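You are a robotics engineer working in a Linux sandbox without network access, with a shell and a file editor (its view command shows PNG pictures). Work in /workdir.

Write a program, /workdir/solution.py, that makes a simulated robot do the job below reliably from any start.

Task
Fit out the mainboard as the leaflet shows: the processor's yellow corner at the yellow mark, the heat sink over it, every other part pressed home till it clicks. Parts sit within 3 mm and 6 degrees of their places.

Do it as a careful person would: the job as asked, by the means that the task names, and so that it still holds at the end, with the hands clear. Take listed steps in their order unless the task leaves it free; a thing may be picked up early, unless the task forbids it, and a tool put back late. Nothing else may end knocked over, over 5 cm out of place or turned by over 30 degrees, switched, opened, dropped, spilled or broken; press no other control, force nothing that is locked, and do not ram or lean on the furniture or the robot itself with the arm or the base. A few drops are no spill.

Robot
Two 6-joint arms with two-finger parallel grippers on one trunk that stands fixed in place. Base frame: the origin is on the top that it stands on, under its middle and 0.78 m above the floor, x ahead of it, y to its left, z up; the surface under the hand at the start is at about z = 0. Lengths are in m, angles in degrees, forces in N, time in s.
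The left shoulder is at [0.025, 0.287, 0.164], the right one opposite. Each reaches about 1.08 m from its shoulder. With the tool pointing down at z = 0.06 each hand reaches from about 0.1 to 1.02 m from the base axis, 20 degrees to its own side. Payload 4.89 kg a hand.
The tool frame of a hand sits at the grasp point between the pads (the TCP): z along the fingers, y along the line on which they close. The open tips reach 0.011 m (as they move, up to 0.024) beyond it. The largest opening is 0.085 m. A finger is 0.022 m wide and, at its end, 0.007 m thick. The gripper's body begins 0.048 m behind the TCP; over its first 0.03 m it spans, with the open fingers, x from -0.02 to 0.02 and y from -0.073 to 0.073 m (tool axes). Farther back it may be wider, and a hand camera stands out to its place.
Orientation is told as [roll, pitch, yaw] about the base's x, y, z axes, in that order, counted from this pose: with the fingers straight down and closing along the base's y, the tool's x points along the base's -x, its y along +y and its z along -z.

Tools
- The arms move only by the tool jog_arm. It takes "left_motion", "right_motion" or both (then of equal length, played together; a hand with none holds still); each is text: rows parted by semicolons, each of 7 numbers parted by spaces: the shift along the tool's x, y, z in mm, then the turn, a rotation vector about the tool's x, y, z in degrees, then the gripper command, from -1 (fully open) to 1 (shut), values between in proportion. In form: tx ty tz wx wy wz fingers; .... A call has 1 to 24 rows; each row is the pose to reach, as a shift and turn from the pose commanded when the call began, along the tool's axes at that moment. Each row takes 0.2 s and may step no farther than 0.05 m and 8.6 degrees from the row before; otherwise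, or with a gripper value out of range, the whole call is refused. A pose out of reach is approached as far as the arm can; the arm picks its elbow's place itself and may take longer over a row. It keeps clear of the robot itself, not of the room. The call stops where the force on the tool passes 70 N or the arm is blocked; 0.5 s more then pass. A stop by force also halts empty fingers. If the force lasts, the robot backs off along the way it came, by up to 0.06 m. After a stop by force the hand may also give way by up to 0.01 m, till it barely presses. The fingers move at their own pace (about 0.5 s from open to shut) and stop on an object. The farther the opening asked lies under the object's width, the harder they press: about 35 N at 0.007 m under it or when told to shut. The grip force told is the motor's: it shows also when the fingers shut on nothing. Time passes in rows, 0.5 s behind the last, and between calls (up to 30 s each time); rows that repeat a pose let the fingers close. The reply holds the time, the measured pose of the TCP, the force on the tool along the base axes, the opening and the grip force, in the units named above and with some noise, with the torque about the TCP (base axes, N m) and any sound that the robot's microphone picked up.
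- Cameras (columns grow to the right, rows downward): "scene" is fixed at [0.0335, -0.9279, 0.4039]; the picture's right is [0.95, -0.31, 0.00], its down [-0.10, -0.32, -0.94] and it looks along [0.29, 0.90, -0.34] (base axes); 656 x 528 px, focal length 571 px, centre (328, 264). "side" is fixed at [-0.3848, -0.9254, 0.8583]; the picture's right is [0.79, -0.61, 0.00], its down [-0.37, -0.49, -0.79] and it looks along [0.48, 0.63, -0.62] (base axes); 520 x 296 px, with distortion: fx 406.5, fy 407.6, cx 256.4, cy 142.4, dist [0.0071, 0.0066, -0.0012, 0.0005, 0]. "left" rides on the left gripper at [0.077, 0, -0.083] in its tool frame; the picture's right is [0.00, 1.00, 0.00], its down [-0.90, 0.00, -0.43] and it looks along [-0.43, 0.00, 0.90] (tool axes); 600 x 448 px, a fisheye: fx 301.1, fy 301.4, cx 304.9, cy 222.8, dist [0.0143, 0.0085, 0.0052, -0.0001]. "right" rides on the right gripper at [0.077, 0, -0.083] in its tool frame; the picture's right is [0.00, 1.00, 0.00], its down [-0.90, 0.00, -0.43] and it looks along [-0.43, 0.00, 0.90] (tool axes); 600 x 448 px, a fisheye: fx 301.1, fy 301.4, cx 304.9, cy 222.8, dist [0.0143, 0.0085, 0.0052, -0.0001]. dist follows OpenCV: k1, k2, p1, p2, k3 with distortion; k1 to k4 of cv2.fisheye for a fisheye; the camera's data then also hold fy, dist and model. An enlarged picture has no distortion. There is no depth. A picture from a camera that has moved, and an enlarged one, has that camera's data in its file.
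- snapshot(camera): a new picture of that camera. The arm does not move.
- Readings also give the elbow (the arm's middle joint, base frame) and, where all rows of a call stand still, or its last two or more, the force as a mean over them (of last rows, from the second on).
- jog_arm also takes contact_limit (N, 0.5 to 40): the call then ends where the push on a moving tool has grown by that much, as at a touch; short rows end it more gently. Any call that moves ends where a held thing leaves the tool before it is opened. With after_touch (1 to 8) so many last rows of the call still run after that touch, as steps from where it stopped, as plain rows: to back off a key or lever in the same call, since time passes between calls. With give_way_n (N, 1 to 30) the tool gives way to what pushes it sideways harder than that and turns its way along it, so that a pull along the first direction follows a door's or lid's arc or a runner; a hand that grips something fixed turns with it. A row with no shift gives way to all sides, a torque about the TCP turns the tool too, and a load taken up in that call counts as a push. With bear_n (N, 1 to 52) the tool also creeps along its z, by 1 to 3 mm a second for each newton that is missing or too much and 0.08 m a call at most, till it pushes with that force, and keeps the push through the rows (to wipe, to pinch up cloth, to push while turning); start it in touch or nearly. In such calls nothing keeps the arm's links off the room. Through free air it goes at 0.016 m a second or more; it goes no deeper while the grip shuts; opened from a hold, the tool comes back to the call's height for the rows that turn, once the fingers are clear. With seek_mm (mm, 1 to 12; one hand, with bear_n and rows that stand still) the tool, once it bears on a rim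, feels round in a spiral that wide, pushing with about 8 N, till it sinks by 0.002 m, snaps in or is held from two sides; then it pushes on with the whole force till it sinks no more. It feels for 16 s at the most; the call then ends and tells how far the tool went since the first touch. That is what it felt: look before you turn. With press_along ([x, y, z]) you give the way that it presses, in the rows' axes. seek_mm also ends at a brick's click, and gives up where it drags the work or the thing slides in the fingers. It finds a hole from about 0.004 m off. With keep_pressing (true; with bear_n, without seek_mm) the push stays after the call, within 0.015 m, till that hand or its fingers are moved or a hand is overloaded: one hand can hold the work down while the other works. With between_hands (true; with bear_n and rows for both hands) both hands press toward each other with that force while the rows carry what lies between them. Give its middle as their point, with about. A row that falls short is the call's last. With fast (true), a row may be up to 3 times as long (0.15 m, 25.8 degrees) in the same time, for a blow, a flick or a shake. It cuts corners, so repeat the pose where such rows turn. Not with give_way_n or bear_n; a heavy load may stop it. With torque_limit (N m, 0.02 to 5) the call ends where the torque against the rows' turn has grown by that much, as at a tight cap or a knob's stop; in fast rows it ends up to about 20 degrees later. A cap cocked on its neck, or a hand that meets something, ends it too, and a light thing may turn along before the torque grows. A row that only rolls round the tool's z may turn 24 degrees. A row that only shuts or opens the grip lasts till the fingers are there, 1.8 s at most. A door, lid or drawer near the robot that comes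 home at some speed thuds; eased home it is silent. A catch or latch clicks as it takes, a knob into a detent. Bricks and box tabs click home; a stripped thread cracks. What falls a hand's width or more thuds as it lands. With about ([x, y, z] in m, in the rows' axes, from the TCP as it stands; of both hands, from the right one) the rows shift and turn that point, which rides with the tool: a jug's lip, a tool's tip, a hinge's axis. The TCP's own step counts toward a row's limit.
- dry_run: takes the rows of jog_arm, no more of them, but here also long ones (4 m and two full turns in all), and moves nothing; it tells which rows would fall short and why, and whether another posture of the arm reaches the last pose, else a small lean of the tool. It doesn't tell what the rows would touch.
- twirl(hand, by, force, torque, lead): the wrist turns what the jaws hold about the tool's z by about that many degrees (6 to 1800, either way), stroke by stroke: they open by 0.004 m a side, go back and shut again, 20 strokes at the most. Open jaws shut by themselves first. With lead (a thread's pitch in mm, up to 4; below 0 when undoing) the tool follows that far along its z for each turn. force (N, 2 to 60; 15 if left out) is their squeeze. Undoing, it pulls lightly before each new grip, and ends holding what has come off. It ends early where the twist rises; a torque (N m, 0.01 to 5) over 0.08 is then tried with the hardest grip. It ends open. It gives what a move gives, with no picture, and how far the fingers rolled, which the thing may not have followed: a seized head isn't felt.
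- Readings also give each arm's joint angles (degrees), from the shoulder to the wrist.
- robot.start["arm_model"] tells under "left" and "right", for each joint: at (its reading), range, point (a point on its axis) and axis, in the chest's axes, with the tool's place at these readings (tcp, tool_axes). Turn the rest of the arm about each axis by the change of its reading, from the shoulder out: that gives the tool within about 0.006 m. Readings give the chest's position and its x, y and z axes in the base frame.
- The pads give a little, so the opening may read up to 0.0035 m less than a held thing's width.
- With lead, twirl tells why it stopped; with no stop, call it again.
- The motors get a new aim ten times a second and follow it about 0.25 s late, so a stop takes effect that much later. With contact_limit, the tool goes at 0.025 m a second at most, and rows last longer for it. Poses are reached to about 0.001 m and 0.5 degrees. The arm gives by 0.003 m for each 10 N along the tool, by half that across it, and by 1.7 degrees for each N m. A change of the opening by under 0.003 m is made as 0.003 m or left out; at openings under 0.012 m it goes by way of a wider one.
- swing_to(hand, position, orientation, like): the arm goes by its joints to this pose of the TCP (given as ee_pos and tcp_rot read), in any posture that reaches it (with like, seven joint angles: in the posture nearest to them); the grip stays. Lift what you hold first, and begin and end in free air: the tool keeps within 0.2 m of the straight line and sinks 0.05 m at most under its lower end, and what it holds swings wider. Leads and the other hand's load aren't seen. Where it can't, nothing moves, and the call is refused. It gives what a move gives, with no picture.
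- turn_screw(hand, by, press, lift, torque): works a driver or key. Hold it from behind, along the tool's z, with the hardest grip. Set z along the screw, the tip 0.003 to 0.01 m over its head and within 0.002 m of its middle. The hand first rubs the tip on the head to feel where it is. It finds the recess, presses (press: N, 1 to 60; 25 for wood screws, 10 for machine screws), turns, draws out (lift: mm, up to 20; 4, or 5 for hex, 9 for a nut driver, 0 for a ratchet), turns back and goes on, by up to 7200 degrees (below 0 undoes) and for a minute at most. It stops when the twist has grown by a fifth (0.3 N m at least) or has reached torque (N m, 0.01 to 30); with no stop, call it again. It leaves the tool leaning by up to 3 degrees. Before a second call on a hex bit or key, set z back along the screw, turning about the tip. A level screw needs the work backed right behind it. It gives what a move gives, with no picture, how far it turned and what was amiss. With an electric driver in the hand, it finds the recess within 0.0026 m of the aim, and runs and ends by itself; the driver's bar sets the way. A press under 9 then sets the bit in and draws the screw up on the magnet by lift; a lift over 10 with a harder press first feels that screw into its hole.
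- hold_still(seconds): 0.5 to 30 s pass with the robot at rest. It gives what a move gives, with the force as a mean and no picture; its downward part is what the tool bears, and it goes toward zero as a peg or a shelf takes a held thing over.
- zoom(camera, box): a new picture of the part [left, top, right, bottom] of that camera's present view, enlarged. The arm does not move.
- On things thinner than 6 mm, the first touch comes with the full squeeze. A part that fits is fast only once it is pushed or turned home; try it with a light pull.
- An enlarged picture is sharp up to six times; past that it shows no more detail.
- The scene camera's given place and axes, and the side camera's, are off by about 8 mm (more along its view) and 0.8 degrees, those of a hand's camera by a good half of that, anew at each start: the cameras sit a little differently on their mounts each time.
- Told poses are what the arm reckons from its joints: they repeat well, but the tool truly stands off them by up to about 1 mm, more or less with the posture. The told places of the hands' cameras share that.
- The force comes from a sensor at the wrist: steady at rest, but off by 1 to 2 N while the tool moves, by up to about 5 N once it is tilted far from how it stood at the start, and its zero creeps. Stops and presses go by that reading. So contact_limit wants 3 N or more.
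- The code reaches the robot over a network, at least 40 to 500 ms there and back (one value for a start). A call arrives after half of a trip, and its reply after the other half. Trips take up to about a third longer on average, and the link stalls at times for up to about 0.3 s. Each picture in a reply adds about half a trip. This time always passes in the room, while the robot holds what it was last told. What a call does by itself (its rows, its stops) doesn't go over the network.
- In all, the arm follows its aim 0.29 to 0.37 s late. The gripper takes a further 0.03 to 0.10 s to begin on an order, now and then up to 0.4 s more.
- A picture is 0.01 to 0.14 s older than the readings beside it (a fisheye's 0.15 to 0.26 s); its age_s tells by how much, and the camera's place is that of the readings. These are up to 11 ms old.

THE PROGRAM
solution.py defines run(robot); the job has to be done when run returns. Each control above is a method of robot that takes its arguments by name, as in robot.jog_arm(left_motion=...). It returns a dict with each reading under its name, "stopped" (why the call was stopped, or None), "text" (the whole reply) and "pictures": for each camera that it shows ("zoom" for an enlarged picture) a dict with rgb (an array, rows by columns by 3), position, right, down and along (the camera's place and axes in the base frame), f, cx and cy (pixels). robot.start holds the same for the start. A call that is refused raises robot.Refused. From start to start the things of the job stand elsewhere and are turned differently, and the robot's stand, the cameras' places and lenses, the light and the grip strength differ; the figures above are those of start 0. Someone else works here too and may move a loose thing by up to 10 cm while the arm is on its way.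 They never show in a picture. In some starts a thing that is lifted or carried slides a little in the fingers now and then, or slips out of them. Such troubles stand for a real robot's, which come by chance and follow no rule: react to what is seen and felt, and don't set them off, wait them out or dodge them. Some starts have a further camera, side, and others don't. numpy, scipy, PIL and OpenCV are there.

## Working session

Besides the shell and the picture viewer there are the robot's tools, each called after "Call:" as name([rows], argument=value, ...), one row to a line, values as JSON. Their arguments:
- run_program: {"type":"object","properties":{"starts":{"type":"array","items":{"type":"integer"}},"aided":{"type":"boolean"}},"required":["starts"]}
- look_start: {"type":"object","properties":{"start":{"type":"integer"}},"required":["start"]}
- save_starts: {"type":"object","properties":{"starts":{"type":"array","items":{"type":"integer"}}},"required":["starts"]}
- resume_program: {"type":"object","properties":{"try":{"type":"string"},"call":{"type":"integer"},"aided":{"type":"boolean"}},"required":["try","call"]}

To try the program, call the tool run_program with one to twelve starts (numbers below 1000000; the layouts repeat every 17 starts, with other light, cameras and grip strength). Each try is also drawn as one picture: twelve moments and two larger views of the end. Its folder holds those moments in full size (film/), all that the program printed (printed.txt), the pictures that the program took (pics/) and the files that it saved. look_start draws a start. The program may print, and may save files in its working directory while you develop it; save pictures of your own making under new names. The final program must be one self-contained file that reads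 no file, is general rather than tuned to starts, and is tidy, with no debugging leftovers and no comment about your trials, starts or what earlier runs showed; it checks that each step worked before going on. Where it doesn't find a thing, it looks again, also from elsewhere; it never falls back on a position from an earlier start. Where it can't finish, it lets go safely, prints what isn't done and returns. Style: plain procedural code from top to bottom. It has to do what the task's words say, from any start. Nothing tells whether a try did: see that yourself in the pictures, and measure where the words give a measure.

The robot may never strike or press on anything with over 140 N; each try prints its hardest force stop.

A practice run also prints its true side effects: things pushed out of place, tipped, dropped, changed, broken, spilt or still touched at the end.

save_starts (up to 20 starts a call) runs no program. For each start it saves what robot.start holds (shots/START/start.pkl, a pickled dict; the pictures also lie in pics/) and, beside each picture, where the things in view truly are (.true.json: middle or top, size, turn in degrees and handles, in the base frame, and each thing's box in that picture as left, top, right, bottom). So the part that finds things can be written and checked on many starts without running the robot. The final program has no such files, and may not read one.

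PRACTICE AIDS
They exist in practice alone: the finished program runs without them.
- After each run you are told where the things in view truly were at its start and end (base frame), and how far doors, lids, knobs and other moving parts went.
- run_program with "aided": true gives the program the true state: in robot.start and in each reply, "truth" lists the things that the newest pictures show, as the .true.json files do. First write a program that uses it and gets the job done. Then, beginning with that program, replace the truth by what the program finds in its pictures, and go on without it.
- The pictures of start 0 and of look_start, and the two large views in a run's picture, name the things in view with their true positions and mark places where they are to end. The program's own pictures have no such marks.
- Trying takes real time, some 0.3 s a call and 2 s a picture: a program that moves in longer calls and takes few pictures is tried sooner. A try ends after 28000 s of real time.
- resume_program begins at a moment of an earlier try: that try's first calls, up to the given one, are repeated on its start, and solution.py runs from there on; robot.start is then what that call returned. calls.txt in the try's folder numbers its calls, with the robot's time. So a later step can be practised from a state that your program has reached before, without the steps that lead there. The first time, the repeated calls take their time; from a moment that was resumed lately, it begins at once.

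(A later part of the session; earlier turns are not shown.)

```bash
cd /workdir && cat src/i_handle.py
```

```text
# ---------------------------------------------------------------- handling one part

clicked = set()  # the names of the parts that have been heard to click home
SLIDES = ([(down, 0, swing) for down in (0, 3, 6, 9, 12, 15) for swing in (0, 7, -7, 15, -15)]
          + [(down, aside, swing) for down in (0, 3, 6) for aside in (2.5, -2.5) for swing in (0, 7, -7)]
          + [(down, 0, swing) for down in (0, 3) for swing in (23, -23, 31, -31)])  # how a part may slide in the fingers
TIPS = dict(pose=DOWN @ shift(z=-tip_ahead(0)), width=0, way=None)  # the shut finger tips on a spot, as a grasp


def widest_opening(tool, width, around, spares=(14, 10, 7, 4.5)):
    """How far the fingers can open round a part without coming nearer to other things than need be."""
    rooms = [gap(carried(tool, finger_solids(width, min(WIDEST, width + spare))), around, 2.5) for spare in spares]
    return min(WIDEST, width + next(spare for spare, room in zip(spares, rooms) if room > rooms[-1] - 0.1))


def back_off(hand, distance=45.0):
    """Draws the tool back. After a press, part of the way only takes the load off the arm, so it is gone again."""
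    goal = aim_of(hand) @ shift(z=-distance)
    return slide(hand, goal, 15) and slide(hand, goal, 15)


def rise(hand, height, **options):
    return slide(hand, shift(z=height) @ aim_of(hand), 8, **options)


def height_over(hand, pose):
    return (tool_of(hand) - pose)[2, 3]


def close_up(hand, name):
    return zoom(hand, ball(middle_of(name), 1.15 * KINDS[things[name]["kind"]]["radius"] + 4))


def load_on(hand):
    return -call("hold_still", seconds=0.5)[hand + "_wrist_force"][2]


def stand_comes_along(hand, name):
    """Whether the stand from which a part has just been lifted hangs on it."""
    stands = [stand for stand in FIXTURES[1:] if stand in things and gap(solids_of(name), solids_of(stand), 2) < 2]
    if not stands or "stands" not in HANDLING[NAMES[name]]:
        return False
    load = load_on(hand) - now["unladen"]
    DEBUG("note", "load", load)
    return load > 3 or load > 1.4 and not see_fixture(hand, stands[0], things[name]["pose"][:3, 3])


def grip(name, hand, grasp):
    """Shuts the fingers on a part. Gives what went wrong, or None."""
    tool = things[name]["pose"] @ grasp["pose"]
    opening_asked[hand] = widest_opening(tool, grasp["width"], standing_about([name]))
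    trouble = travel(hand, tool @ shift(z=-45), [tool])
    if trouble:
        return trouble
    view, now["unladen"] = close_up(hand, name), load_on(hand)
    pose, score = fit_thing(name, [view], (0.7, 0.7, 0.4, 0.5, 0.5, 1), shift(*middle_of(name)),
                            round_about(things[name]["pose"]), 1 if in_hand(name) else 0.65)
    DEBUG("pre", name, view, pose, score)
    seen = score > 0.22 and filled(NAMES[name], pose, [outline_view(view, name)]) > 0.55 - 0.5 * max(0.0, score - 0.4)
    if not (seen or in_hand(name)):
        return "not where it was"
    things[name]["pose"] = pose
    tool = pose @ grasp["pose"]
    if slide(hand, tool, 15, contact_limit=7):
        if to_step(inverse(tool) @ tool_of(hand))[2] < -2.5:
            DEBUG("blocked", hand)
            back_off(hand)
            return "something in the way"
        rise(hand, 0.7)
    DEBUG("down", hand)
    set_fingers(hand, grasp["width"] - 12 if grasp["width"] > 30 else 0)
    DEBUG("shut", hand)
    if not -3 < opening_of(hand) - grasp["width"] < 2 or opening_of(hand) < 0.6:
        set_fingers(hand, widest_opening(tool, max(grasp["width"], opening_of(hand)), standing_about([name])))
        back_off(hand)
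        return "missed"
    off = to_step(inverse(tool_of(hand)) @ tool)
    held[hand] = name, from_step(off * [1, 0, 1, 0, 1, 0]) @ inverse(grasp["pose"])
    things[name]["pose"] = tool_of(hand) @ held[hand][1]
    view = with_covers(close_up(hand, name), name)
    DEBUG("save", "ref", view)
    now.update(grip=opening_of(hand), edges=edges_on(KINDS[NAMES[name]]["shape"], things[name]["pose"], view))
    handled.add(name)
    return None


def take(name, hand, grasp):
    """Picks a part up, or takes it over from the other hand. Gives what went wrong, or None."""
    trouble, tool = grip(name, hand, grasp), aim_of(hand)
    if trouble:
        return trouble
    if held[OTHER[hand]]:
        let_go(OTHER[hand])
        park(OTHER[hand], ASIDE)
    trouble = rise(hand, 25, contact_limit=8)
    DEBUG("lifted", hand)
    if still_holds(hand) and trouble and height_over(hand, tool) < 6:
        jog(hand, [tool])
        let_go(hand)
        return "sits fast"
    if still_holds(hand) and stand_comes_along(hand, name):
        slide(hand, tool, 5, contact_limit=7)
        let_go(hand)
        return "its stand comes along"
    return trouble


def still_holds(hand):
    """Tells whether the part is in the fingers. If it has slipped out, it is taken to lie below them."""
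    if held[hand] and opening_of(hand) < max(0.5 * now["grip"], now["grip"] - 7):
        name = held[hand][0]
        things[name]["pose"], held[hand] = tool_of(hand) @ held[hand][1], None
        things[name]["pose"][2, 3] -= middle_of(name)[2] - 12
        things[name]["doubtful"] = True
        dropped.add(name)
        DEBUG("lost", hand)
    return held[hand] is not None


def see_in_hand(hand, from_aside=False):
    """Brings what is known of the held part's place in the fingers up to date, for it may have slid.

    The edges that it showed when it was gripped tell how far, or else its shape as the other hand sees it from aside.
    """
    name, tool = held[hand][0], tool_of(hand)
    shape, pads = KINDS[NAMES[name]]["shape"], tool @ shift(z=15)
    before = things[name]["pose"] = tool @ held[hand][1]
    views = look_round(OTHER[hand], outline_of(name), name) if from_aside else []
    views = [with_covers(view, name) for view in [close_up(hand, name), *views]]
    if from_aside:
        park(OTHER[hand], ASIDE)
        now["hand"] = hand
    starts = [shift(z=-down) @ pads @ shift(aside) @ turn(EY, swing) @ inverse(pads) @ before for down, aside, swing in SLIDES]
    slid, _ = best_fit(shape if views[1:] else now["edges"], starts, views, (1, 0.2, 1.2, 0.7, 3, 0.7), pads, 0.8)
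    pose, score = fit_edges(shape, slid, views, (0.5, 0.15, 0.7, 0.5, 2, 0.5), axes=pads)
    DEBUG("note", "slid", to_step(inverse(pads) @ slid @ inverse(before) @ pads).round(1), _, len(now["edges"]["points"]))
    DEBUG("hand", name, views, pose, score)
    things[name]["pose"] = pose
    held[hand] = name, inverse(tool) @ pose


def see_fixture(hand, fixture, spot):
    """Brings the fixture's pose up to date, as the hand sees it from where it is. Tells whether it is there."""
    view = zoom(hand, ball(spot, 75))
    pose, score = fit_thing(fixture, [view], (0.7, 0.7, 0.4, 0.1, 0.1, 0.2), shift(*spot), reaches=(1.5, 1.0, 0.7, 0.5))
    DEBUG("seat", fixture, view, pose, score)
    if score > 0.25:
        things[fixture]["pose"] = pose
    return score > 0.25


def press(hand, force, **options):
    """Pushes straight down. The arm would spring outward under the load, so the tool is drawn in meanwhile."""
    inward = unit((apply(MIRROR[hand], SHOULDER) - aim_of(hand)[:3, 3]) * [1, 1, 0]) * (0 if options else 0.05 * force)
    jog(hand, [shift(*share * inward) @ aim_of(hand) for share in (0.2, 0.6, 1, 1, 1)], bear_n=force,
        press_along=[float(n) for n in -tool_of(hand)[2, :3]], **options)
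    DEBUG("press", hand)


def press_home(hand, travel_left):
    """Presses harder each time, till it clicks or the tool has sunk farther than the part can. Tells whether it clicked."""
    clicks, start = now["clicks"], aim_of(hand)
    for force in (33, 42, 50):
        press(hand, force)
        if now["clicks"] > clicks or -height_over(hand, start) > travel_left + 1.5:
            break
        jog(hand, [shift(*(start - aim_of(hand))[:2, 3]) @ aim_of(hand)])
    return now["clicks"] > clicks


def let_go(hand):
    name, tool = held[hand][0], tool_of(hand)
    things[name]["pose"] = tool @ held[hand][1]
    held[hand] = None
    dropped.discard(name)
    set_fingers(hand, widest_opening(tool, opening_of(hand), standing_about([name]), (10, 7, 4.5)))
    DEBUG("open", hand)
    back_off(hand)


def hover(hand, fixture, place, followed=False):
    """Brings the held part over its place on a fixture or on the bench, and looks at both. Gives what went wrong, or None."""
    name = held[hand][0]
    above = shift(z=HANDLING[NAMES[name]]["entry"] + 16)
    trouble = travel(hand, above @ placed_on(fixture, place)[0] @ inverse(held[hand][1]))
    if not still_holds(hand) or trouble:
        return trouble or "slipped out"
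    if fixture and not (see_fixture(hand, fixture, placed_on(fixture, place)[0, :3, 3]) or fixture == "board" or followed):
        return hover(hand, fixture, place, True) if follow(fixture) and still_holds(hand) else "its place is gone"
    see_in_hand(hand, bool(fixture) and "card" in name)
    tool = placed_on(fixture, place)[0] @ inverse(held[hand][1])
    lowest, around = shift(z=HANDLING[NAMES[name]].get("short", 0.7)) @ tool, standing_about()
    if gap(carried(lowest, finger_solids(now["grip"], now["grip"])), around) < -1.5 or arm_room(hand, lowest, around) < -4:
        return "has slid in the fingers"
    return travel(hand, above @ tool) if np.abs(to_step(inverse(above @ tool) @ tool_of(hand))).max() > 5 else None


def put(hand, fixture, place, home=False):
    """Sets the held part down at its place on a fixture or on the bench; with home, presses it till it clicks.

    Gives what went wrong, or None.
    """
    trouble = hover(hand, fixture, place)
    if not still_holds(hand) or trouble:
        return trouble or "slipped out"
    name, seat, clicks = held[hand][0], placed_on(fixture, place)[0], now["clicks"]
    handling, tool = HANDLING[NAMES[name]], seat @ inverse(held[hand][1])
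    short, entered = handling.get("short", 1.0), max(handling["entry"] - 1, handling.get("short", 1.0))
    trouble = slide(hand, shift(z=handling["entry"] + 4) @ tool, 6, contact_limit=7)
    if trouble:
        rise(hand, 10)
        return trouble
    slide(hand, shift(z=-4 if fixture else -8) @ tool, 3, contact_limit=5)
    if not still_holds(hand):
        return "slipped out"
    DEBUG("touch", hand, seat)
    if fixture and height_over(hand, tool) > short:
        press(hand, 9)
        DEBUG("light", hand, seat)
        if height_over(hand, tool) > entered:
            press(hand, 10, seek_mm=3)
            DEBUG("sought", hand, seat)
    if fixture and now["clicks"] == clicks and not -2.6 < height_over(hand, tool) < entered:
        rise(hand, 20)
        return "doesn't go in"
    if home and now["clicks"] == clicks and "short" not in handling:
        press_home(hand, height_over(hand, tool))
        DEBUG("pressed", hand, seat)
    let_go(hand)
    if home and now["clicks"] > clicks:
        clicked.add(name)
    return None


def set_down(hand):
    """Puts the held part on a stand or on the bench, wherever that can be done as it is held."""
    name = held[hand][0]
    for fixture, places in (free_stands(name), lying_places(name)):
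        poses, drawbacks = placed_on(fixture, places), np.zeros(len(places))
        for _ in range(3):
            if not still_holds(hand):
                return
            grasp = dict(pose=inverse(held[hand][1]), width=now["grip"], way=None)
            number = cheapest_reach(hand, grasp, shift(z=0.7) @ poses, lean_costs(poses, grasp, 72, 1.5) + drawbacks,
                                    all_round(hand), joints_of(hand)[5], {})[1]
            if number is not None:
                DEBUG("note", "setting down", fixture, poses[number][:3, 3])
                put(hand, fixture, places[number])
                drawbacks[number] = np.inf
    if still_holds(hand):
        slide(hand, shift(z=-tool_of(hand)[2, 3]) @ aim_of(hand), contact_limit=5)
        let_go(hand)


def carry(name, plan, fixture, places, home=False):
    """Moves a part as planned; if that fails, it is set down elsewhere. Gives what went wrong, or None."""
    hand, grasp, spin, number = plan
    things[name]["pose"] = things[name]["pose"] @ spin
    trouble = take(name, hand, grasp)
    for _ in range(2):
        if still_holds(hand):
            trouble = put(hand, fixture, places[number], home)
            if trouble: DEBUG("note", "put failed", trouble)
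    if still_holds(hand):
        set_down(hand)
    return trouble


def hand_over(name):
    """Stands up a part that lies flat: one hand holds it out by its edges, the other takes it to its stand.

    Tells whether a way to do that was found.
    """
    plan = plan_hand_over(name)
    if plan is None:
        return False
    giver, grasp, meeting, offers = plan
    DEBUG("note", "HAND OVER", giver, grasp["way"], to_step(meeting), len(offers))
    if take(name, giver, grasp) is None and travel(giver, meeting @ grasp["pose"]) is None and still_holds(giver):
        see_in_hand(giver)
        now["hand"] = OTHER[giver]
        for offer in offers[:4]:
            if held[giver]:
                trouble = take(name, OTHER[giver], offer)
                DEBUG("note", "offer", offer["way"], trouble)
    for hand in HANDS:
        if still_holds(hand):
            set_down(hand)
    return True


def hover_tips(name, spots, costs, pinched=False):
    """Brings the finger tips of a hand over one of these poses at a part, shut or ready to pinch its edge.

    Gives the hand and the number of the spot, or None and None.
    """
    for hand in (now["hand"], OTHER[now["hand"]]):
        number = cheapest_reach(hand, TIPS, shift(z=1) @ spots, costs, all_round(hand, [name]), joints_of(hand)[5], {})[1]
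        if number is not None:
            tool = spots[number] @ TIPS["pose"]
            opening_asked[hand] = widest_opening(tool, 3, standing_about([name]), (22, 14, 8)) if pinched else 0
            if travel(hand, shift(z=20) @ tool) is None:
                return hand, number
    return None, None


def push_in(name, seat):
    """Presses a part that is in its seat home with the finger tips; a card is pinched upright by its edge for that.

    Tells whether it clicked.
    """
    form, pinched = KINDS[things[name]["kind"]], "card" in name
    top = form["top"] - 2.8 if pinched else form["middle"][2] + form["size"][2] / 2 - 0.1
    spots = shift(z=(things[name]["pose"] - seat)[2, 3] + top) @ seat @ np.array(QUARTERS[1::2] if pinched else SPINS)
    hand, number = hover_tips(name, spots, np.zeros(len(spots)), pinched)
    if hand is None:
        return False
    tool, clicks, opening = spots[number] @ TIPS["pose"], now["clicks"], opening_asked[hand]
    slide(hand, tool if pinched else shift(z=-3) @ tool, 5, contact_limit=5)
    DEBUG("tips", hand)
    set_fingers(hand, 0)
    DEBUG("shut", hand)
    if now["clicks"] == clicks:
        press_home(hand, HANDLING[things[name]["kind"]]["entry"])
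    set_fingers(hand, opening / 2)
    back_off(hand)
    return now["clicks"] > clicks


def nudge(name):
    """Pushes a part that the fingers can't get round toward free room, with their tips. Tells whether it did."""
    middle, around = middle_of(name), standing_about([name])
    corners = apply(things[name]["pose"], KINDS[NAMES[name]]["shape"]["corners"]) - middle
    low, top = corners[:, 2].min(), corners[:, 2].max()
    walls = around[around[:, 2] + extents(around)[:, 2] > middle[2] + low + 2]
    pushes = []
    for spin in SPINS:
        steps = [shift(*length * spin[:3, 0]) for length in range(0, 51, 5)]
        rooms = np.array([gap(carried(step, solids_of(name)), walls, 22) for step in steps])
        for height in (low + 1.6, 0, top - 1.6):
            spot = shift(*middle) @ spin @ shift((corners @ spin[:3, 0]).min() - 13, 0, height)
            fingers = carried(spot @ TIPS["pose"], finger_solids(0, 0))
            blocked = [room < min(rooms[0], 1) - 0.7 or gap(carried(step, fingers), around, 1) < 0.3
                       for step, room in zip(steps, rooms)]
            gains = np.where(np.cumsum(blocked) > 0, -99, rooms - rooms[0] - 0.1 * np.arange(len(steps)))
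            if gains.max() > 1:
                pushes.append((0.1 * abs(height) - gains.max(), spot, steps[np.argmax(gains)]))
    if not pushes:
        return False
    costs, spots, steps = (np.array(column) for column in zip(*pushes))
    hand, number = hover_tips(name, spots, costs)
    if hand is None:
        return False
    tool = spots[number] @ TIPS["pose"]
    DEBUG("note", "nudge", to_step(spots[number]), steps[number][:3, 3], costs[number])
    if slide(hand, tool, 6, contact_limit=4) is None:
        slide(hand, steps[number] @ tool, 5, contact_limit=5)
        things[name]["pose"] = shift(*(tool_of(hand) - tool)[:2, 3]) @ things[name]["pose"]
        DEBUG("nudged", hand)
        slide(hand, shift(*-2 * unit(steps[number][:3, 3])) @ aim_of(hand))
    back_off(hand)
    return True
```

```bash
cd /workdir && cat src/j_job.py x3.py xcache.py; cat dbg.py
```

```text
# ---------------------------------------------------------------- keeping track of things

first_views = []  # the bench as it was at the start


def nearer_hand(point):
    return now["hand"] if abs(point[1]) < 130 or held[now["hand"]] else "left" if point[1] > 0 else "right"


def find_all(views, names):
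    """Looks for these things all over the bench; for those still missing once more, when the rest is known."""
    missing = list(names)
    for _ in range(2):
        missing = [name for name in missing if not find(name, views, *bench_area())]
    return missing


def look_over_bench():
    """Gets to know the cameras and the bench. Gives the names of the things that weren't found."""
    views = {hand: survey(hand) for hand in HANDS}
    for hand in HANDS:
        set_gains(hand, views[hand])
    both = views["right"] + views["left"]
    centre = board_middle(both)
    for hand in [] if centre is None else HANDS[::-1]:
        if not calibrate(hand, centre, views[hand]):
            calibrate(hand, centre + [-15, 10, 0], views[hand])
    for view in both:
        view["pose"] = view["tool"] @ mount[view["hand"]]
        DEBUG("save", "sur", view)
    first_views.extend(both)
    missing = find_all(both, NAMES)
    return missing and find_all(survey("right", 70) + survey("left", 70), missing)


def settle(name):
    """Spins a round part's frame till its x points up. A part alone on the bench lies flat on it, unless it is a card."""
    if HANDLING.get(NAMES[name], {}).get("turns") is SPINS:
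        things[name]["pose"] = things[name]["pose"] @ turn(EZ, heading(things[name]["pose"][2, :3]))
    pose, corners = things[name]["pose"], KINDS[NAMES[name]]["shape"]["corners"]
    flat = levelled(NAMES[name], pose)
    if (NAMES[name] in HANDLING and "card" not in name and flat[2, :3] @ pose[2, :3] > 0.95
            and apply(pose, corners)[:, 2].min() < 3 and gap(solids_of(name), on_bench([name]), 3) > 2):
        things[name]["pose"] = shift(z=-apply(flat, corners)[:, 2].min()) @ flat


def look_closely(name):
    """Looks at a thing from two sides, again if it isn't where it was taken to be. Tells whether it is there."""
    for _ in range(3):
        centre, radius = middle_of(name), KINDS[NAMES[name]]["radius"]
        hand = nearer_hand(centre)
        views = look_round(hand, outline_of(name), name) or look_round(OTHER[hand], outline_of(name), name)
        found = bool(views) and find(name, views, centre - 1.5 * radius - 25, centre + 1.5 * radius + 25)
        DEBUG("close", name, views)
        settle(name)
        if not found or np.linalg.norm(middle_of(name) - centre) < 0.4 * radius + 10:
            return found
    return False


def search_views(name, attempt):
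    """New pictures in which to look for a thing, and the corners of where to look; wider at each attempt."""
    DEBUG("note", "searching", name, attempt)
    if attempt >= 2:
        return changes_since(first_views) if attempt == 2 else survey("right", 70) + survey("left", 70), *bench_area()
    centre = middle_of(name) * [1, 1, 0]
    patch = level_grid(centre - 90, centre + 91, 10, 45).reshape(-1, 3)
    views = look_round(nearer_hand(centre), patch, name, 3, 230) if attempt else changes_since(best_views(first_views, patch, 4))
    return views, centre - 200, centre + 200


def search(name):
    """Looks for a thing round about where it was, then all over the bench. Tells whether it was found."""
    before = things.get(name)
    for attempt in range(0 if before else 2, 4):
        views, low, high = search_views(name, attempt)
        for _ in range(3):
            if not find(name, views, low, high, 0.35):
                break
            DEBUG("close", name, views)
            guess = things[name]["pose"]
            if look_closely(name):
                return True
            for view in views:
                tints_of(view)[silhouette(view, guess, KINDS[NAMES[name]]["shape"]["corners"]) > 0] = TINTS.index("mat")
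            del things[name]
            things.update({name: before} if before else {})
    return False


def parts_on(fixture):
    return [name for name in loose_near(solids_of(fixture), 2, dropped) if middle_of(name)[2] > 12]


def follow(fixture):
    """Makes sure of where a fixture is, and tells whether it is there. What stands on it is taken to have moved with it."""
    before, parts = things[fixture]["pose"], parts_on(fixture)
    found = look_closely(fixture) or search(fixture)
    for name in parts:
        things[name]["pose"] = things[fixture]["pose"] @ inverse(before) @ things[name]["pose"]
    return found


def locate(name):
    """Makes sure of where a part is. If it has left its place on a stand, the stand may have been moved with it."""
    if name not in things or things[name].get("doubtful"):
        return search(name)
    before, stands = things[name], [stand for stand in FIXTURES[1:] if stand in things and name in parts_on(stand)]
    found = look_closely(name)
    if stands and not (found and np.abs(things[name]["pose"] - before["pose"]).max() < 6):
        things[name] = before
        follow(stands[0])
        found = look_closely(name)
    return found or search(name)


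def seat_offset(name, step):
    """How the part stands off its seat, in the seat's frame, where it is turned as near to it as it may be."""
    kind_name, fixture, place = step
    off = inverse(things[fixture]["pose"] @ place) @ things[name]["pose"]
    if HANDLING[kind_name]["turns"] is SPINS:
        return to_step(frame(off[:3, 3], EX, off[:3, 2]))
    return min((to_step(off @ other) for other in HANDLING[kind_name]["turns"]), key=lambda step: np.linalg.norm(step[3:]))


def in_seat(name, step):
    off = seat_offset(name, step)
    return np.hypot(*off[:2]) < 3 and off[2] < HANDLING[step[0]]["entry"] + 1 and np.linalg.norm(off[3:]) < 12


def lies_flush(name, step):
    off = seat_offset(name, step)
    return np.hypot(*off[:2]) < 2 and off[2] < 1.5 and np.linalg.norm(off[3:]) < 4


def see_seated(name, step):
    """Looks at a part that has been set on its seat. Tells whether it is in it."""
    views = look_round(now["hand"], outline_of(name), name)
    seat = things[name]["pose"] @ inverse(from_step(seat_offset(name, step)))
    pose, score = fit_thing(name, views, (1, 1, 1.5, 2, 2, 2), shift(*middle_of(name)), [seat, shift(z=2.5) @ seat], 1)
    DEBUG("seated", name, views, pose, score)
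    things[name]["pose"] = pose
    DEBUG("note", "offset", seat_offset(name, step))
    return score > 0.3 and in_seat(name, step)


# ---------------------------------------------------------------- deciding what to do next


def loose_near(solids, within, but):
    """The names of the loose parts that come this near to some solids, the nearest first."""
    gaps = {name: gap(solids, solids_of(name), within) for name in things
            if NAMES[name] in HANDLING and name not in fitted and name not in but and not in_hand(name)}
    return sorted((name for name in gaps if gaps[name] < within), key=gaps.get)


def first_move(name, fixture, seats, stops, shunned):
    """The first move on a way to the part's seat with these stops: a plan, the fixture and the places on it; or None."""
    if not stops:
        plan = plan_move(name, things[fixture]["pose"] @ seats, HANDLING[NAMES[name]].get("lean", 22), shunned)
        return plan and (plan, fixture, seats)
    before = things[name]["pose"]
    stand, places = stops[0](name)
    poses = placed_on(stand, places)
    drawbacks = 3.0 * (stops[0] is lying_places) * (np.linalg.norm((poses - before)[:, :3, 3], axis=1) < 50)
    for _ in range(24 if stops[0] is lying_places else 4):
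        plan = plan_move(name, poses, 72, shunned, drawbacks)
        if plan is None:
            break
        things[name]["pose"] = poses[plan[3]]
        onward = first_move(name, fixture, seats, stops[1:], ())
        things[name]["pose"] = before
        if onward:
            return plan, stand, places
        apart = np.abs(poses @ np.array(HANDLING[NAMES[name]]["turns"])[:, None] - poses[plan[3]])
        drawbacks += 2.0 * (apart[..., :3, :3].max(axis=(2, 3)).min(axis=0) < 0.1) + 1.0 * (apart[0, :, :3, 3].max(axis=1) < 30)
    return None


def next_move(name, fixture, seats, shunned, bench_first):
    """The first move on the shortest way to the part's seat: straight there, or by way of a stand, the bench or both."""
    ways = [(), (free_stands,), (lying_places, free_stands)]
    ways.insert(1 if bench_first else 3, (lying_places,))
    return next(filter(None, (first_move(name, fixture, seats, stops, shunned) for stops in ways)), None)


def clear_away(name, spared=()):
    """Moves a part out of the way: to its stand if that can be done, else to a free spot. Tells whether it did."""
    if not locate(name):
        return False
    for other in lying_on(name):
        if other not in spared:
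            return clear_away(other, [*spared, name])
    stand, places = free_stands(name)
    plan = None
    if stand and not is_upright(name) and "card" not in name:
        plan = plan_move(name, placed_on(stand, places), 72)
    if plan is None:
        stand, places = lying_places(name)
        plan = plan_move(name, places, 72)
    DEBUG("plan", name, plan, stand, places)
    return plan is not None and carry(name, plan, stand, places) is None and locate(name)


def lying_on(name):
    return [other for other in loose_near(solids_of(name), 1.0, [name]) if middle_of(other)[2] > middle_of(name)[2] + 2]


def make_room(name, fixture, seats):
    """Moves a loose part that may be what keeps this one from being moved, or else nudges this one. Tells whether it did."""
    own = KINDS[NAMES[name]]["solids"]
    stand, places = HANDLING[NAMES[name]].get("stands", (None, []))
    at_stands = [carried(things[stand]["pose"] @ place, own) for place in places
                 if stand in things and not is_upright(name)]
    needed = np.vstack([solids_of(name), carried(things[fixture]["pose"] @ seats[0], own)] + at_stands)
    return (any(clear_away(other) for other in loose_near(needed, 30, [name]))
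            or (name in dropped or not is_upright(name)) and nudge(name))


def finish_seating(name, step):
    """Sees to it that a part that has been set on its seat is right home. Tells whether it is."""
    for pushes in range(3):
        if not (see_seated(name, step) or locate(name) and in_seat(name, step)):
            clicked.discard(name)
            return False
        if not HANDLING[step[0]]["clicks"]:
            return lies_flush(name, step)
        if name in clicked or pushes == 2:
            return name in clicked
        if push_in(name, things[step[1]]["pose"] @ step[2]):
            clicked.add(name)


def do_step(step):
    """Brings a part of this step's kind to its seat, by as many moves as it takes. Tells whether it is home."""
    kind_name, fixture, place = step
    seats = place @ np.array(HANDLING[kind_name]["turns"])
    spare = [name for name in NAMES if NAMES[name] == kind_name and name not in fitted]
    shunned = {name: [] for name in spare}
    for attempt in range(24):
        name = min(spare, key=lambda name: (name not in things, len(shunned[name]) // 2, name not in dropped,
                                            name in things and -things[name]["pose"][2, 2].round()))
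        if not locate(name):
            spare.remove(name)
            if not spare:
                return False
            continue
        if any(clear_away(other, [name]) for other in lying_on(name)):
            continue
        move = next_move(name, fixture, seats, shunned[name], "card" in name and attempt % 5 < 2)
        if move is None and lies_flush(name, step):
            fitted[name] = step
            return True
        if move is None and kind_name == "memory stick" and hand_over(name):
            continue
        if move is None:
            DEBUG("note", "no move", name)
            shunned[name].append(None)
            if not make_room(name, fixture, seats) and shunned[name].count(None) > 2:
                return False
            continue
        DEBUG("plan", name, *move)
        trouble = carry(name, *move, home=move[1] == fixture and HANDLING[kind_name]["clicks"])
        if trouble: DEBUG("note", "TROUBLE", name, trouble)
        if in_seat(name, step) if trouble == "sits fast" else not trouble and move[1] == fixture and finish_seating(name, step):
            fitted[name] = step
            return True
        hand, way = move[0][0], move[0][1]["way"]
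        if trouble in ("fell short", "no way there"):
            shunned[name] += [hand, (hand, way), (hand, way)]
        else:
            shunned[name] = shunned[name] + [(hand, way)] if trouble or move[1] == fixture else []
    return False


def processor_lies_right():
    """The processor doesn't click, and nothing holds it till the heat sink is on; so it is looked at once more then."""
    return see_seated("processor", fitted["processor"]) and lies_flush("processor", fitted["processor"])


def do_job(undone):
    """Works through these steps, and strikes out those that are done."""
    while undone and "board" in things:
        if undone[0][0] == "round heat sink" and not processor_lies_right() and not do_step(fitted.pop("processor")):
            undone.insert(0, JOB[0])
            return
        if not do_step(undone[0]):
            return
        DEBUG("note", "DONE", undone[0][0])
        undone.pop(0)


def run(robot):
    now.update(robot=robot, reply=robot.start, hand=None)
    undone = list(JOB)
    try:
        missing = look_over_bench()
        DEBUG("note", "missing", missing)
        do_job(undone)
    except robot.Refused as refusal:
        print("The robot refused a call:", refusal)
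    for hand in HANDS:
        if still_holds(hand):
            set_down(hand)
        opening_asked[hand] = WIDEST
        park(hand, ASIDE)
    print("Not done: " + ", ".join(step[0] for step in undone) if undone else "All parts are fitted.")

def both(tag):
    r=now['reply']; log(tag,*[(h,tool_of(h)[:3,3].round(1),'F',r[h+'_wrist_force'],'T',r[h+'_wrist_torque'],'w %.1f'%opening_of(h)) for h in HANDS],r['stopped'],[l for l in r['text'].split('\n') if l.startswith('heard')])
def shot(tag,hand):
    cv2.imwrite(tag+'.jpg',close_up(hand,'yellow card')['rgb'][:,:,::-1])
def run(robot):
    now.update(robot=robot, reply=robot.start, hand=None)
    look_over_bench(); names=('yellow card','blue card')
    for n in names: locate(n)
    hand,grasp,meeting,offer=plan_parting('blue card','yellow card'); log(hand,grasp['way'],offer['way'],P(meeting))
    riders['yellow card']=inverse(things['blue card']['pose']@grasp['pose'])@things['yellow card']['pose']
    t=take('blue card',hand,grasp) or travel(hand,meeting@grasp['pose']); log('held out',t)
    things['yellow card']['pose']=tool_of(hand)@riders['yellow card']
    h=OTHER[hand]; hands=(hand,h); t=grip('yellow card',h,offer); riders.clear(); log('grip',t)
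    if t: return
    way=things['yellow card']['pose'][:3,1]; both('gripped'); shot('a',hands[0]); start=aim_of(h)
    for lim in (20,40):
        st=slide(h,shift(*55*way)@start,3,contact_limit=lim); both('pull%d'%lim); now['reply']=call('hold_still',seconds=2); both('still'); shot('b%d'%lim,hands[0])
        if not st: break
    if st:
        side=np.cross(way,EZ)
        for k in range(3):
            rows=[shift(*s*side)@aim_of(h) for s in (0,0,3,6,3,0,-3,-6,-3,0,3,6,3,0,-3,-6,-3,0)]
            jog(h,rows,bear_n=50,press_along=[float(n) for n in way@tool_of(h)[:3,:3]]); both('bear'); log(now['reply']['text'][:300]); shot('c%d'%k,hands[0])
            if np.linalg.norm((tool_of(h)-start)[:3,3])>45: break
    for h in hands:
        pass

_lob=look_over_bench
START=[None]
def look_over_bench():
    import glob
    c=pickle.load(open('/workdir/cache.pk','rb')).get(tuple(np.round(now['robot'].start['pictures']['scene']['position'],4)))
    if c is None: return _lob()
    things.update(c['things']); mount.update(c['mount']); gains.update(c['gains']); now['hand']='right'; park('left',ASIDE); START[0]=c['s']
    for f in sorted(glob.glob(f"/workdir/runs/013_start{c['s']}/sur_*.pkl")):
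        v=pickle.load(open(f,'rb'))
        if 'jpg' in v: v['rgb']=np.ascontiguousarray(cv2.imdecode(v.pop('jpg'),1)[:,:,::-1])
        v['pose']=v['tool']@mount[v['hand']]; v['subject']=ball(on_level(v,np.array([300.,300]),0),200); first_views.append(v)
    return []

# ==== DEV ONLY
import pickle,time,re,os
np.set_printoptions(suppress=True,precision=2,linewidth=200)
def overlay(view,items,scale=1,gain=1.3):
    im=(255*(view['rgb'][:,:,::-1]/255.)**(1/gain)).astype('u1'); im=cv2.resize(im,None,fx=scale,fy=scale,interpolation=cv2.INTER_CUBIC)
    for it in items:
        shape,pose=it[:2]; col=it[2] if len(it)>2 else (255,0,255)
        for u in project(view,apply(pose,shape['points'][visible_edges(shape,pose,view)])):
            u=(u+.5)*scale-.5; cv2.circle(im,(int(u[0]*16),int(u[1]*16)),12,col,-1,cv2.LINE_AA,4)
    return im
def save(tag,v):
    d={k:x for k,x in v.items() if k not in('edges','tints','rgb')}; d['jpg']=cv2.imencode('.jpg',v['rgb'][:,:,::-1],[1,97])[1]
    d['things']={n:dict(t) for n,t in things.items()}; d['held']=dict(held); d['gains']=dict(gains)
    pickle.dump(d,open(tag+'.pkl','wb'))
def keep(tag,view,items=()):
    save(tag,view); cv2.imwrite(tag+'.jpg',overlay(view,items))
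def P(T): return to_step(T)
COUNT=[0]; PLAIN=('mount','fingers','note'); LASTFIND=[None]; SEEN=set()
def log(*a):
    with open('log.txt','a') as f: print(f"[{now['reply']['clock']:.0f}]",*[round(float(x),2) if isinstance(x,float) else x for x in a],file=f)
def short(n): return n.replace(' heat sink','').replace('memory ','').replace('push ','').replace(' ','')
TRUE={'memory stick':'red memory stick','fan':'processor fan','blue card':'video adapter','yellow card':'network adapter'}
def err(name,T):
    k=NAMES[name]; m=apply(T,KINDS[k]['middle']); tr=now['reply'].get('truth') or []
    if isinstance(tr,dict): tr=tr.get('things',[])
    c=sorted([t for t in tr if t['name']==TRUE.get(k,k)],key=lambda t:np.linalg.norm(np.array(t['centre'])*1000-m))
    return ('TRUE-', (np.array(c[0]['centre'])*1000-m).round(1),'tilt',c[0].get('tilt')) if c else ()
def DEBUG(tag,*a):
    r=now['reply']
    if tag=='save': COUNT[0]+=1; save(f'{COUNT[0]:03d}_{a[0]}',a[1])
    elif tag in PLAIN:
        log(tag,*a)
        if a and isinstance(a[0],str) and a[0] in('DONE','missing'):
            pickle.dump(dict(things=things,mount=mount,gains=gains,fitted=fitted,now={k:v for k,v in now.items() if k not in('robot','reply')},clock=r['clock'],cpu=time.process_time()),open(f'state{len(fitted):02d}.pk','wb'))
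    elif tag=='find':
        LASTFIND[0]=sorted([round(float(t[0]),2) for t in a[1]],reverse=True)[:3]
        if LASTFIND[0][0]<.55: log('find',a[0],LASTFIND[0])
    elif tag=='close':
        name,views=a; COUNT[0]+=1; f=f"{COUNT[0]:03d}_close_{short(name)}"; T=things[name]['pose']
        log(f,len(views),LASTFIND[0],'at',middle_of(name).round(1),'up',T[:3,2],'x',T[:3,0],*err(name,T))
        for k,v in enumerate(views[:6]): v['name']=name; keep(f+'abcdef'[k],v,[(KINDS[NAMES[name]]['shape'],T)])
    elif tag=='change':
        v,before,ch=a; COUNT[0]+=1; save(f'{COUNT[0]:03d}_change',v); cv2.imwrite(f'{COUNT[0]:03d}_changeb.jpg',np.hstack([v['rgb'][:,:,::-1]//(2-ch[:,:,None]),before[:,:,::-1]]))
    elif tag=='plan':
        name,plan,fx,places=a
        log('== PLAN',name,*((plan[0],plan[1]['way'],'cost %.2f'%plan[1]['cost'],'to',fx,P(places[plan[3]]).round(0)) if plan else ('NONE',)),'cpu %.0f'%time.process_time())
    elif len(a)==4:
        name,view,pose,score=a; COUNT[0]+=1; f=f"{COUNT[0]:03d}_{tag}_{short(name)}"
        log(f,'moved',P(shift(*-middle_of(name))@pose@inverse(things[name]['pose'])@shift(*middle_of(name))).round(1),'score %.2f'%score,*err(name,pose),*(('before',*err(name,things[name]['pose'])) if tag=='hand' and err(name,pose) else ()))
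        for k,v in enumerate(view if isinstance(view,list) else [view]):
            v['name']=name; v['fitted']=pose; keep(f+'abc'[k],v,[(KINDS[things[name]['kind']]['shape'],pose)])
    else:
        hand=a[0]; heard=[l for l in r['text'].split('\n') if l.startswith('heard')]; st=r.get('stopped') or ''
        st='touch' if 'changed by as much' in st else st[:160]
        log(tag,tool_of(hand)[:3,3].round(1),'F',np.array(r[hand+'_wrist_force']),'w %.1f'%opening_of(hand),*heard,st,P(inverse(a[1])@tool_of(hand)@held[hand][1]).round(1) if len(a)>1 and held[hand] else "")
        if tag in('sought','lost'): log('   TEXT:',' | '.join(l for l in r['text'].split('\n') if not re.match(r'(left_|right_|chest|clock)',l))[:400])
_ra=robot_agrees
def robot_agrees(hand,poses):
    ok=_ra(hand,poses)
    if not ok:
        key=(hand,tuple(poses[-1][:3,3].round(0)),round(now['reply']['clock']))
        if key not in SEEN:
            SEEN.add(key); some=[poses[n] for n in np.unique(np.linspace(0,len(poses)-1,24).round().astype(int))]
            log('disagrees',hand,aim_of(hand)[:3,3].round(0),'->',poses[-1][:3,3].round(0),len(poses),now['robot'].dry_run(**rows_text(hand,some))['text'][22:200])
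    return ok
_jog=jog
def jog(hand,poses,opening=None,**o):
    st=_jog(hand,poses,opening,**o); t=now['reply']['text']
    if st and ('contact_limit' not in o and 'bear_n' not in o or 'changed by' not in st and 'bear_n' not in o) or ('heard' in t and 'snap' not in t): log('!! jog',hand,st,[l for l in t.split('\n') if l.startswith('heard')],tool_of(hand)[:3,3].round(0),[l[:200] for l in t.split('\n') if 'short' in l])
    return st
```

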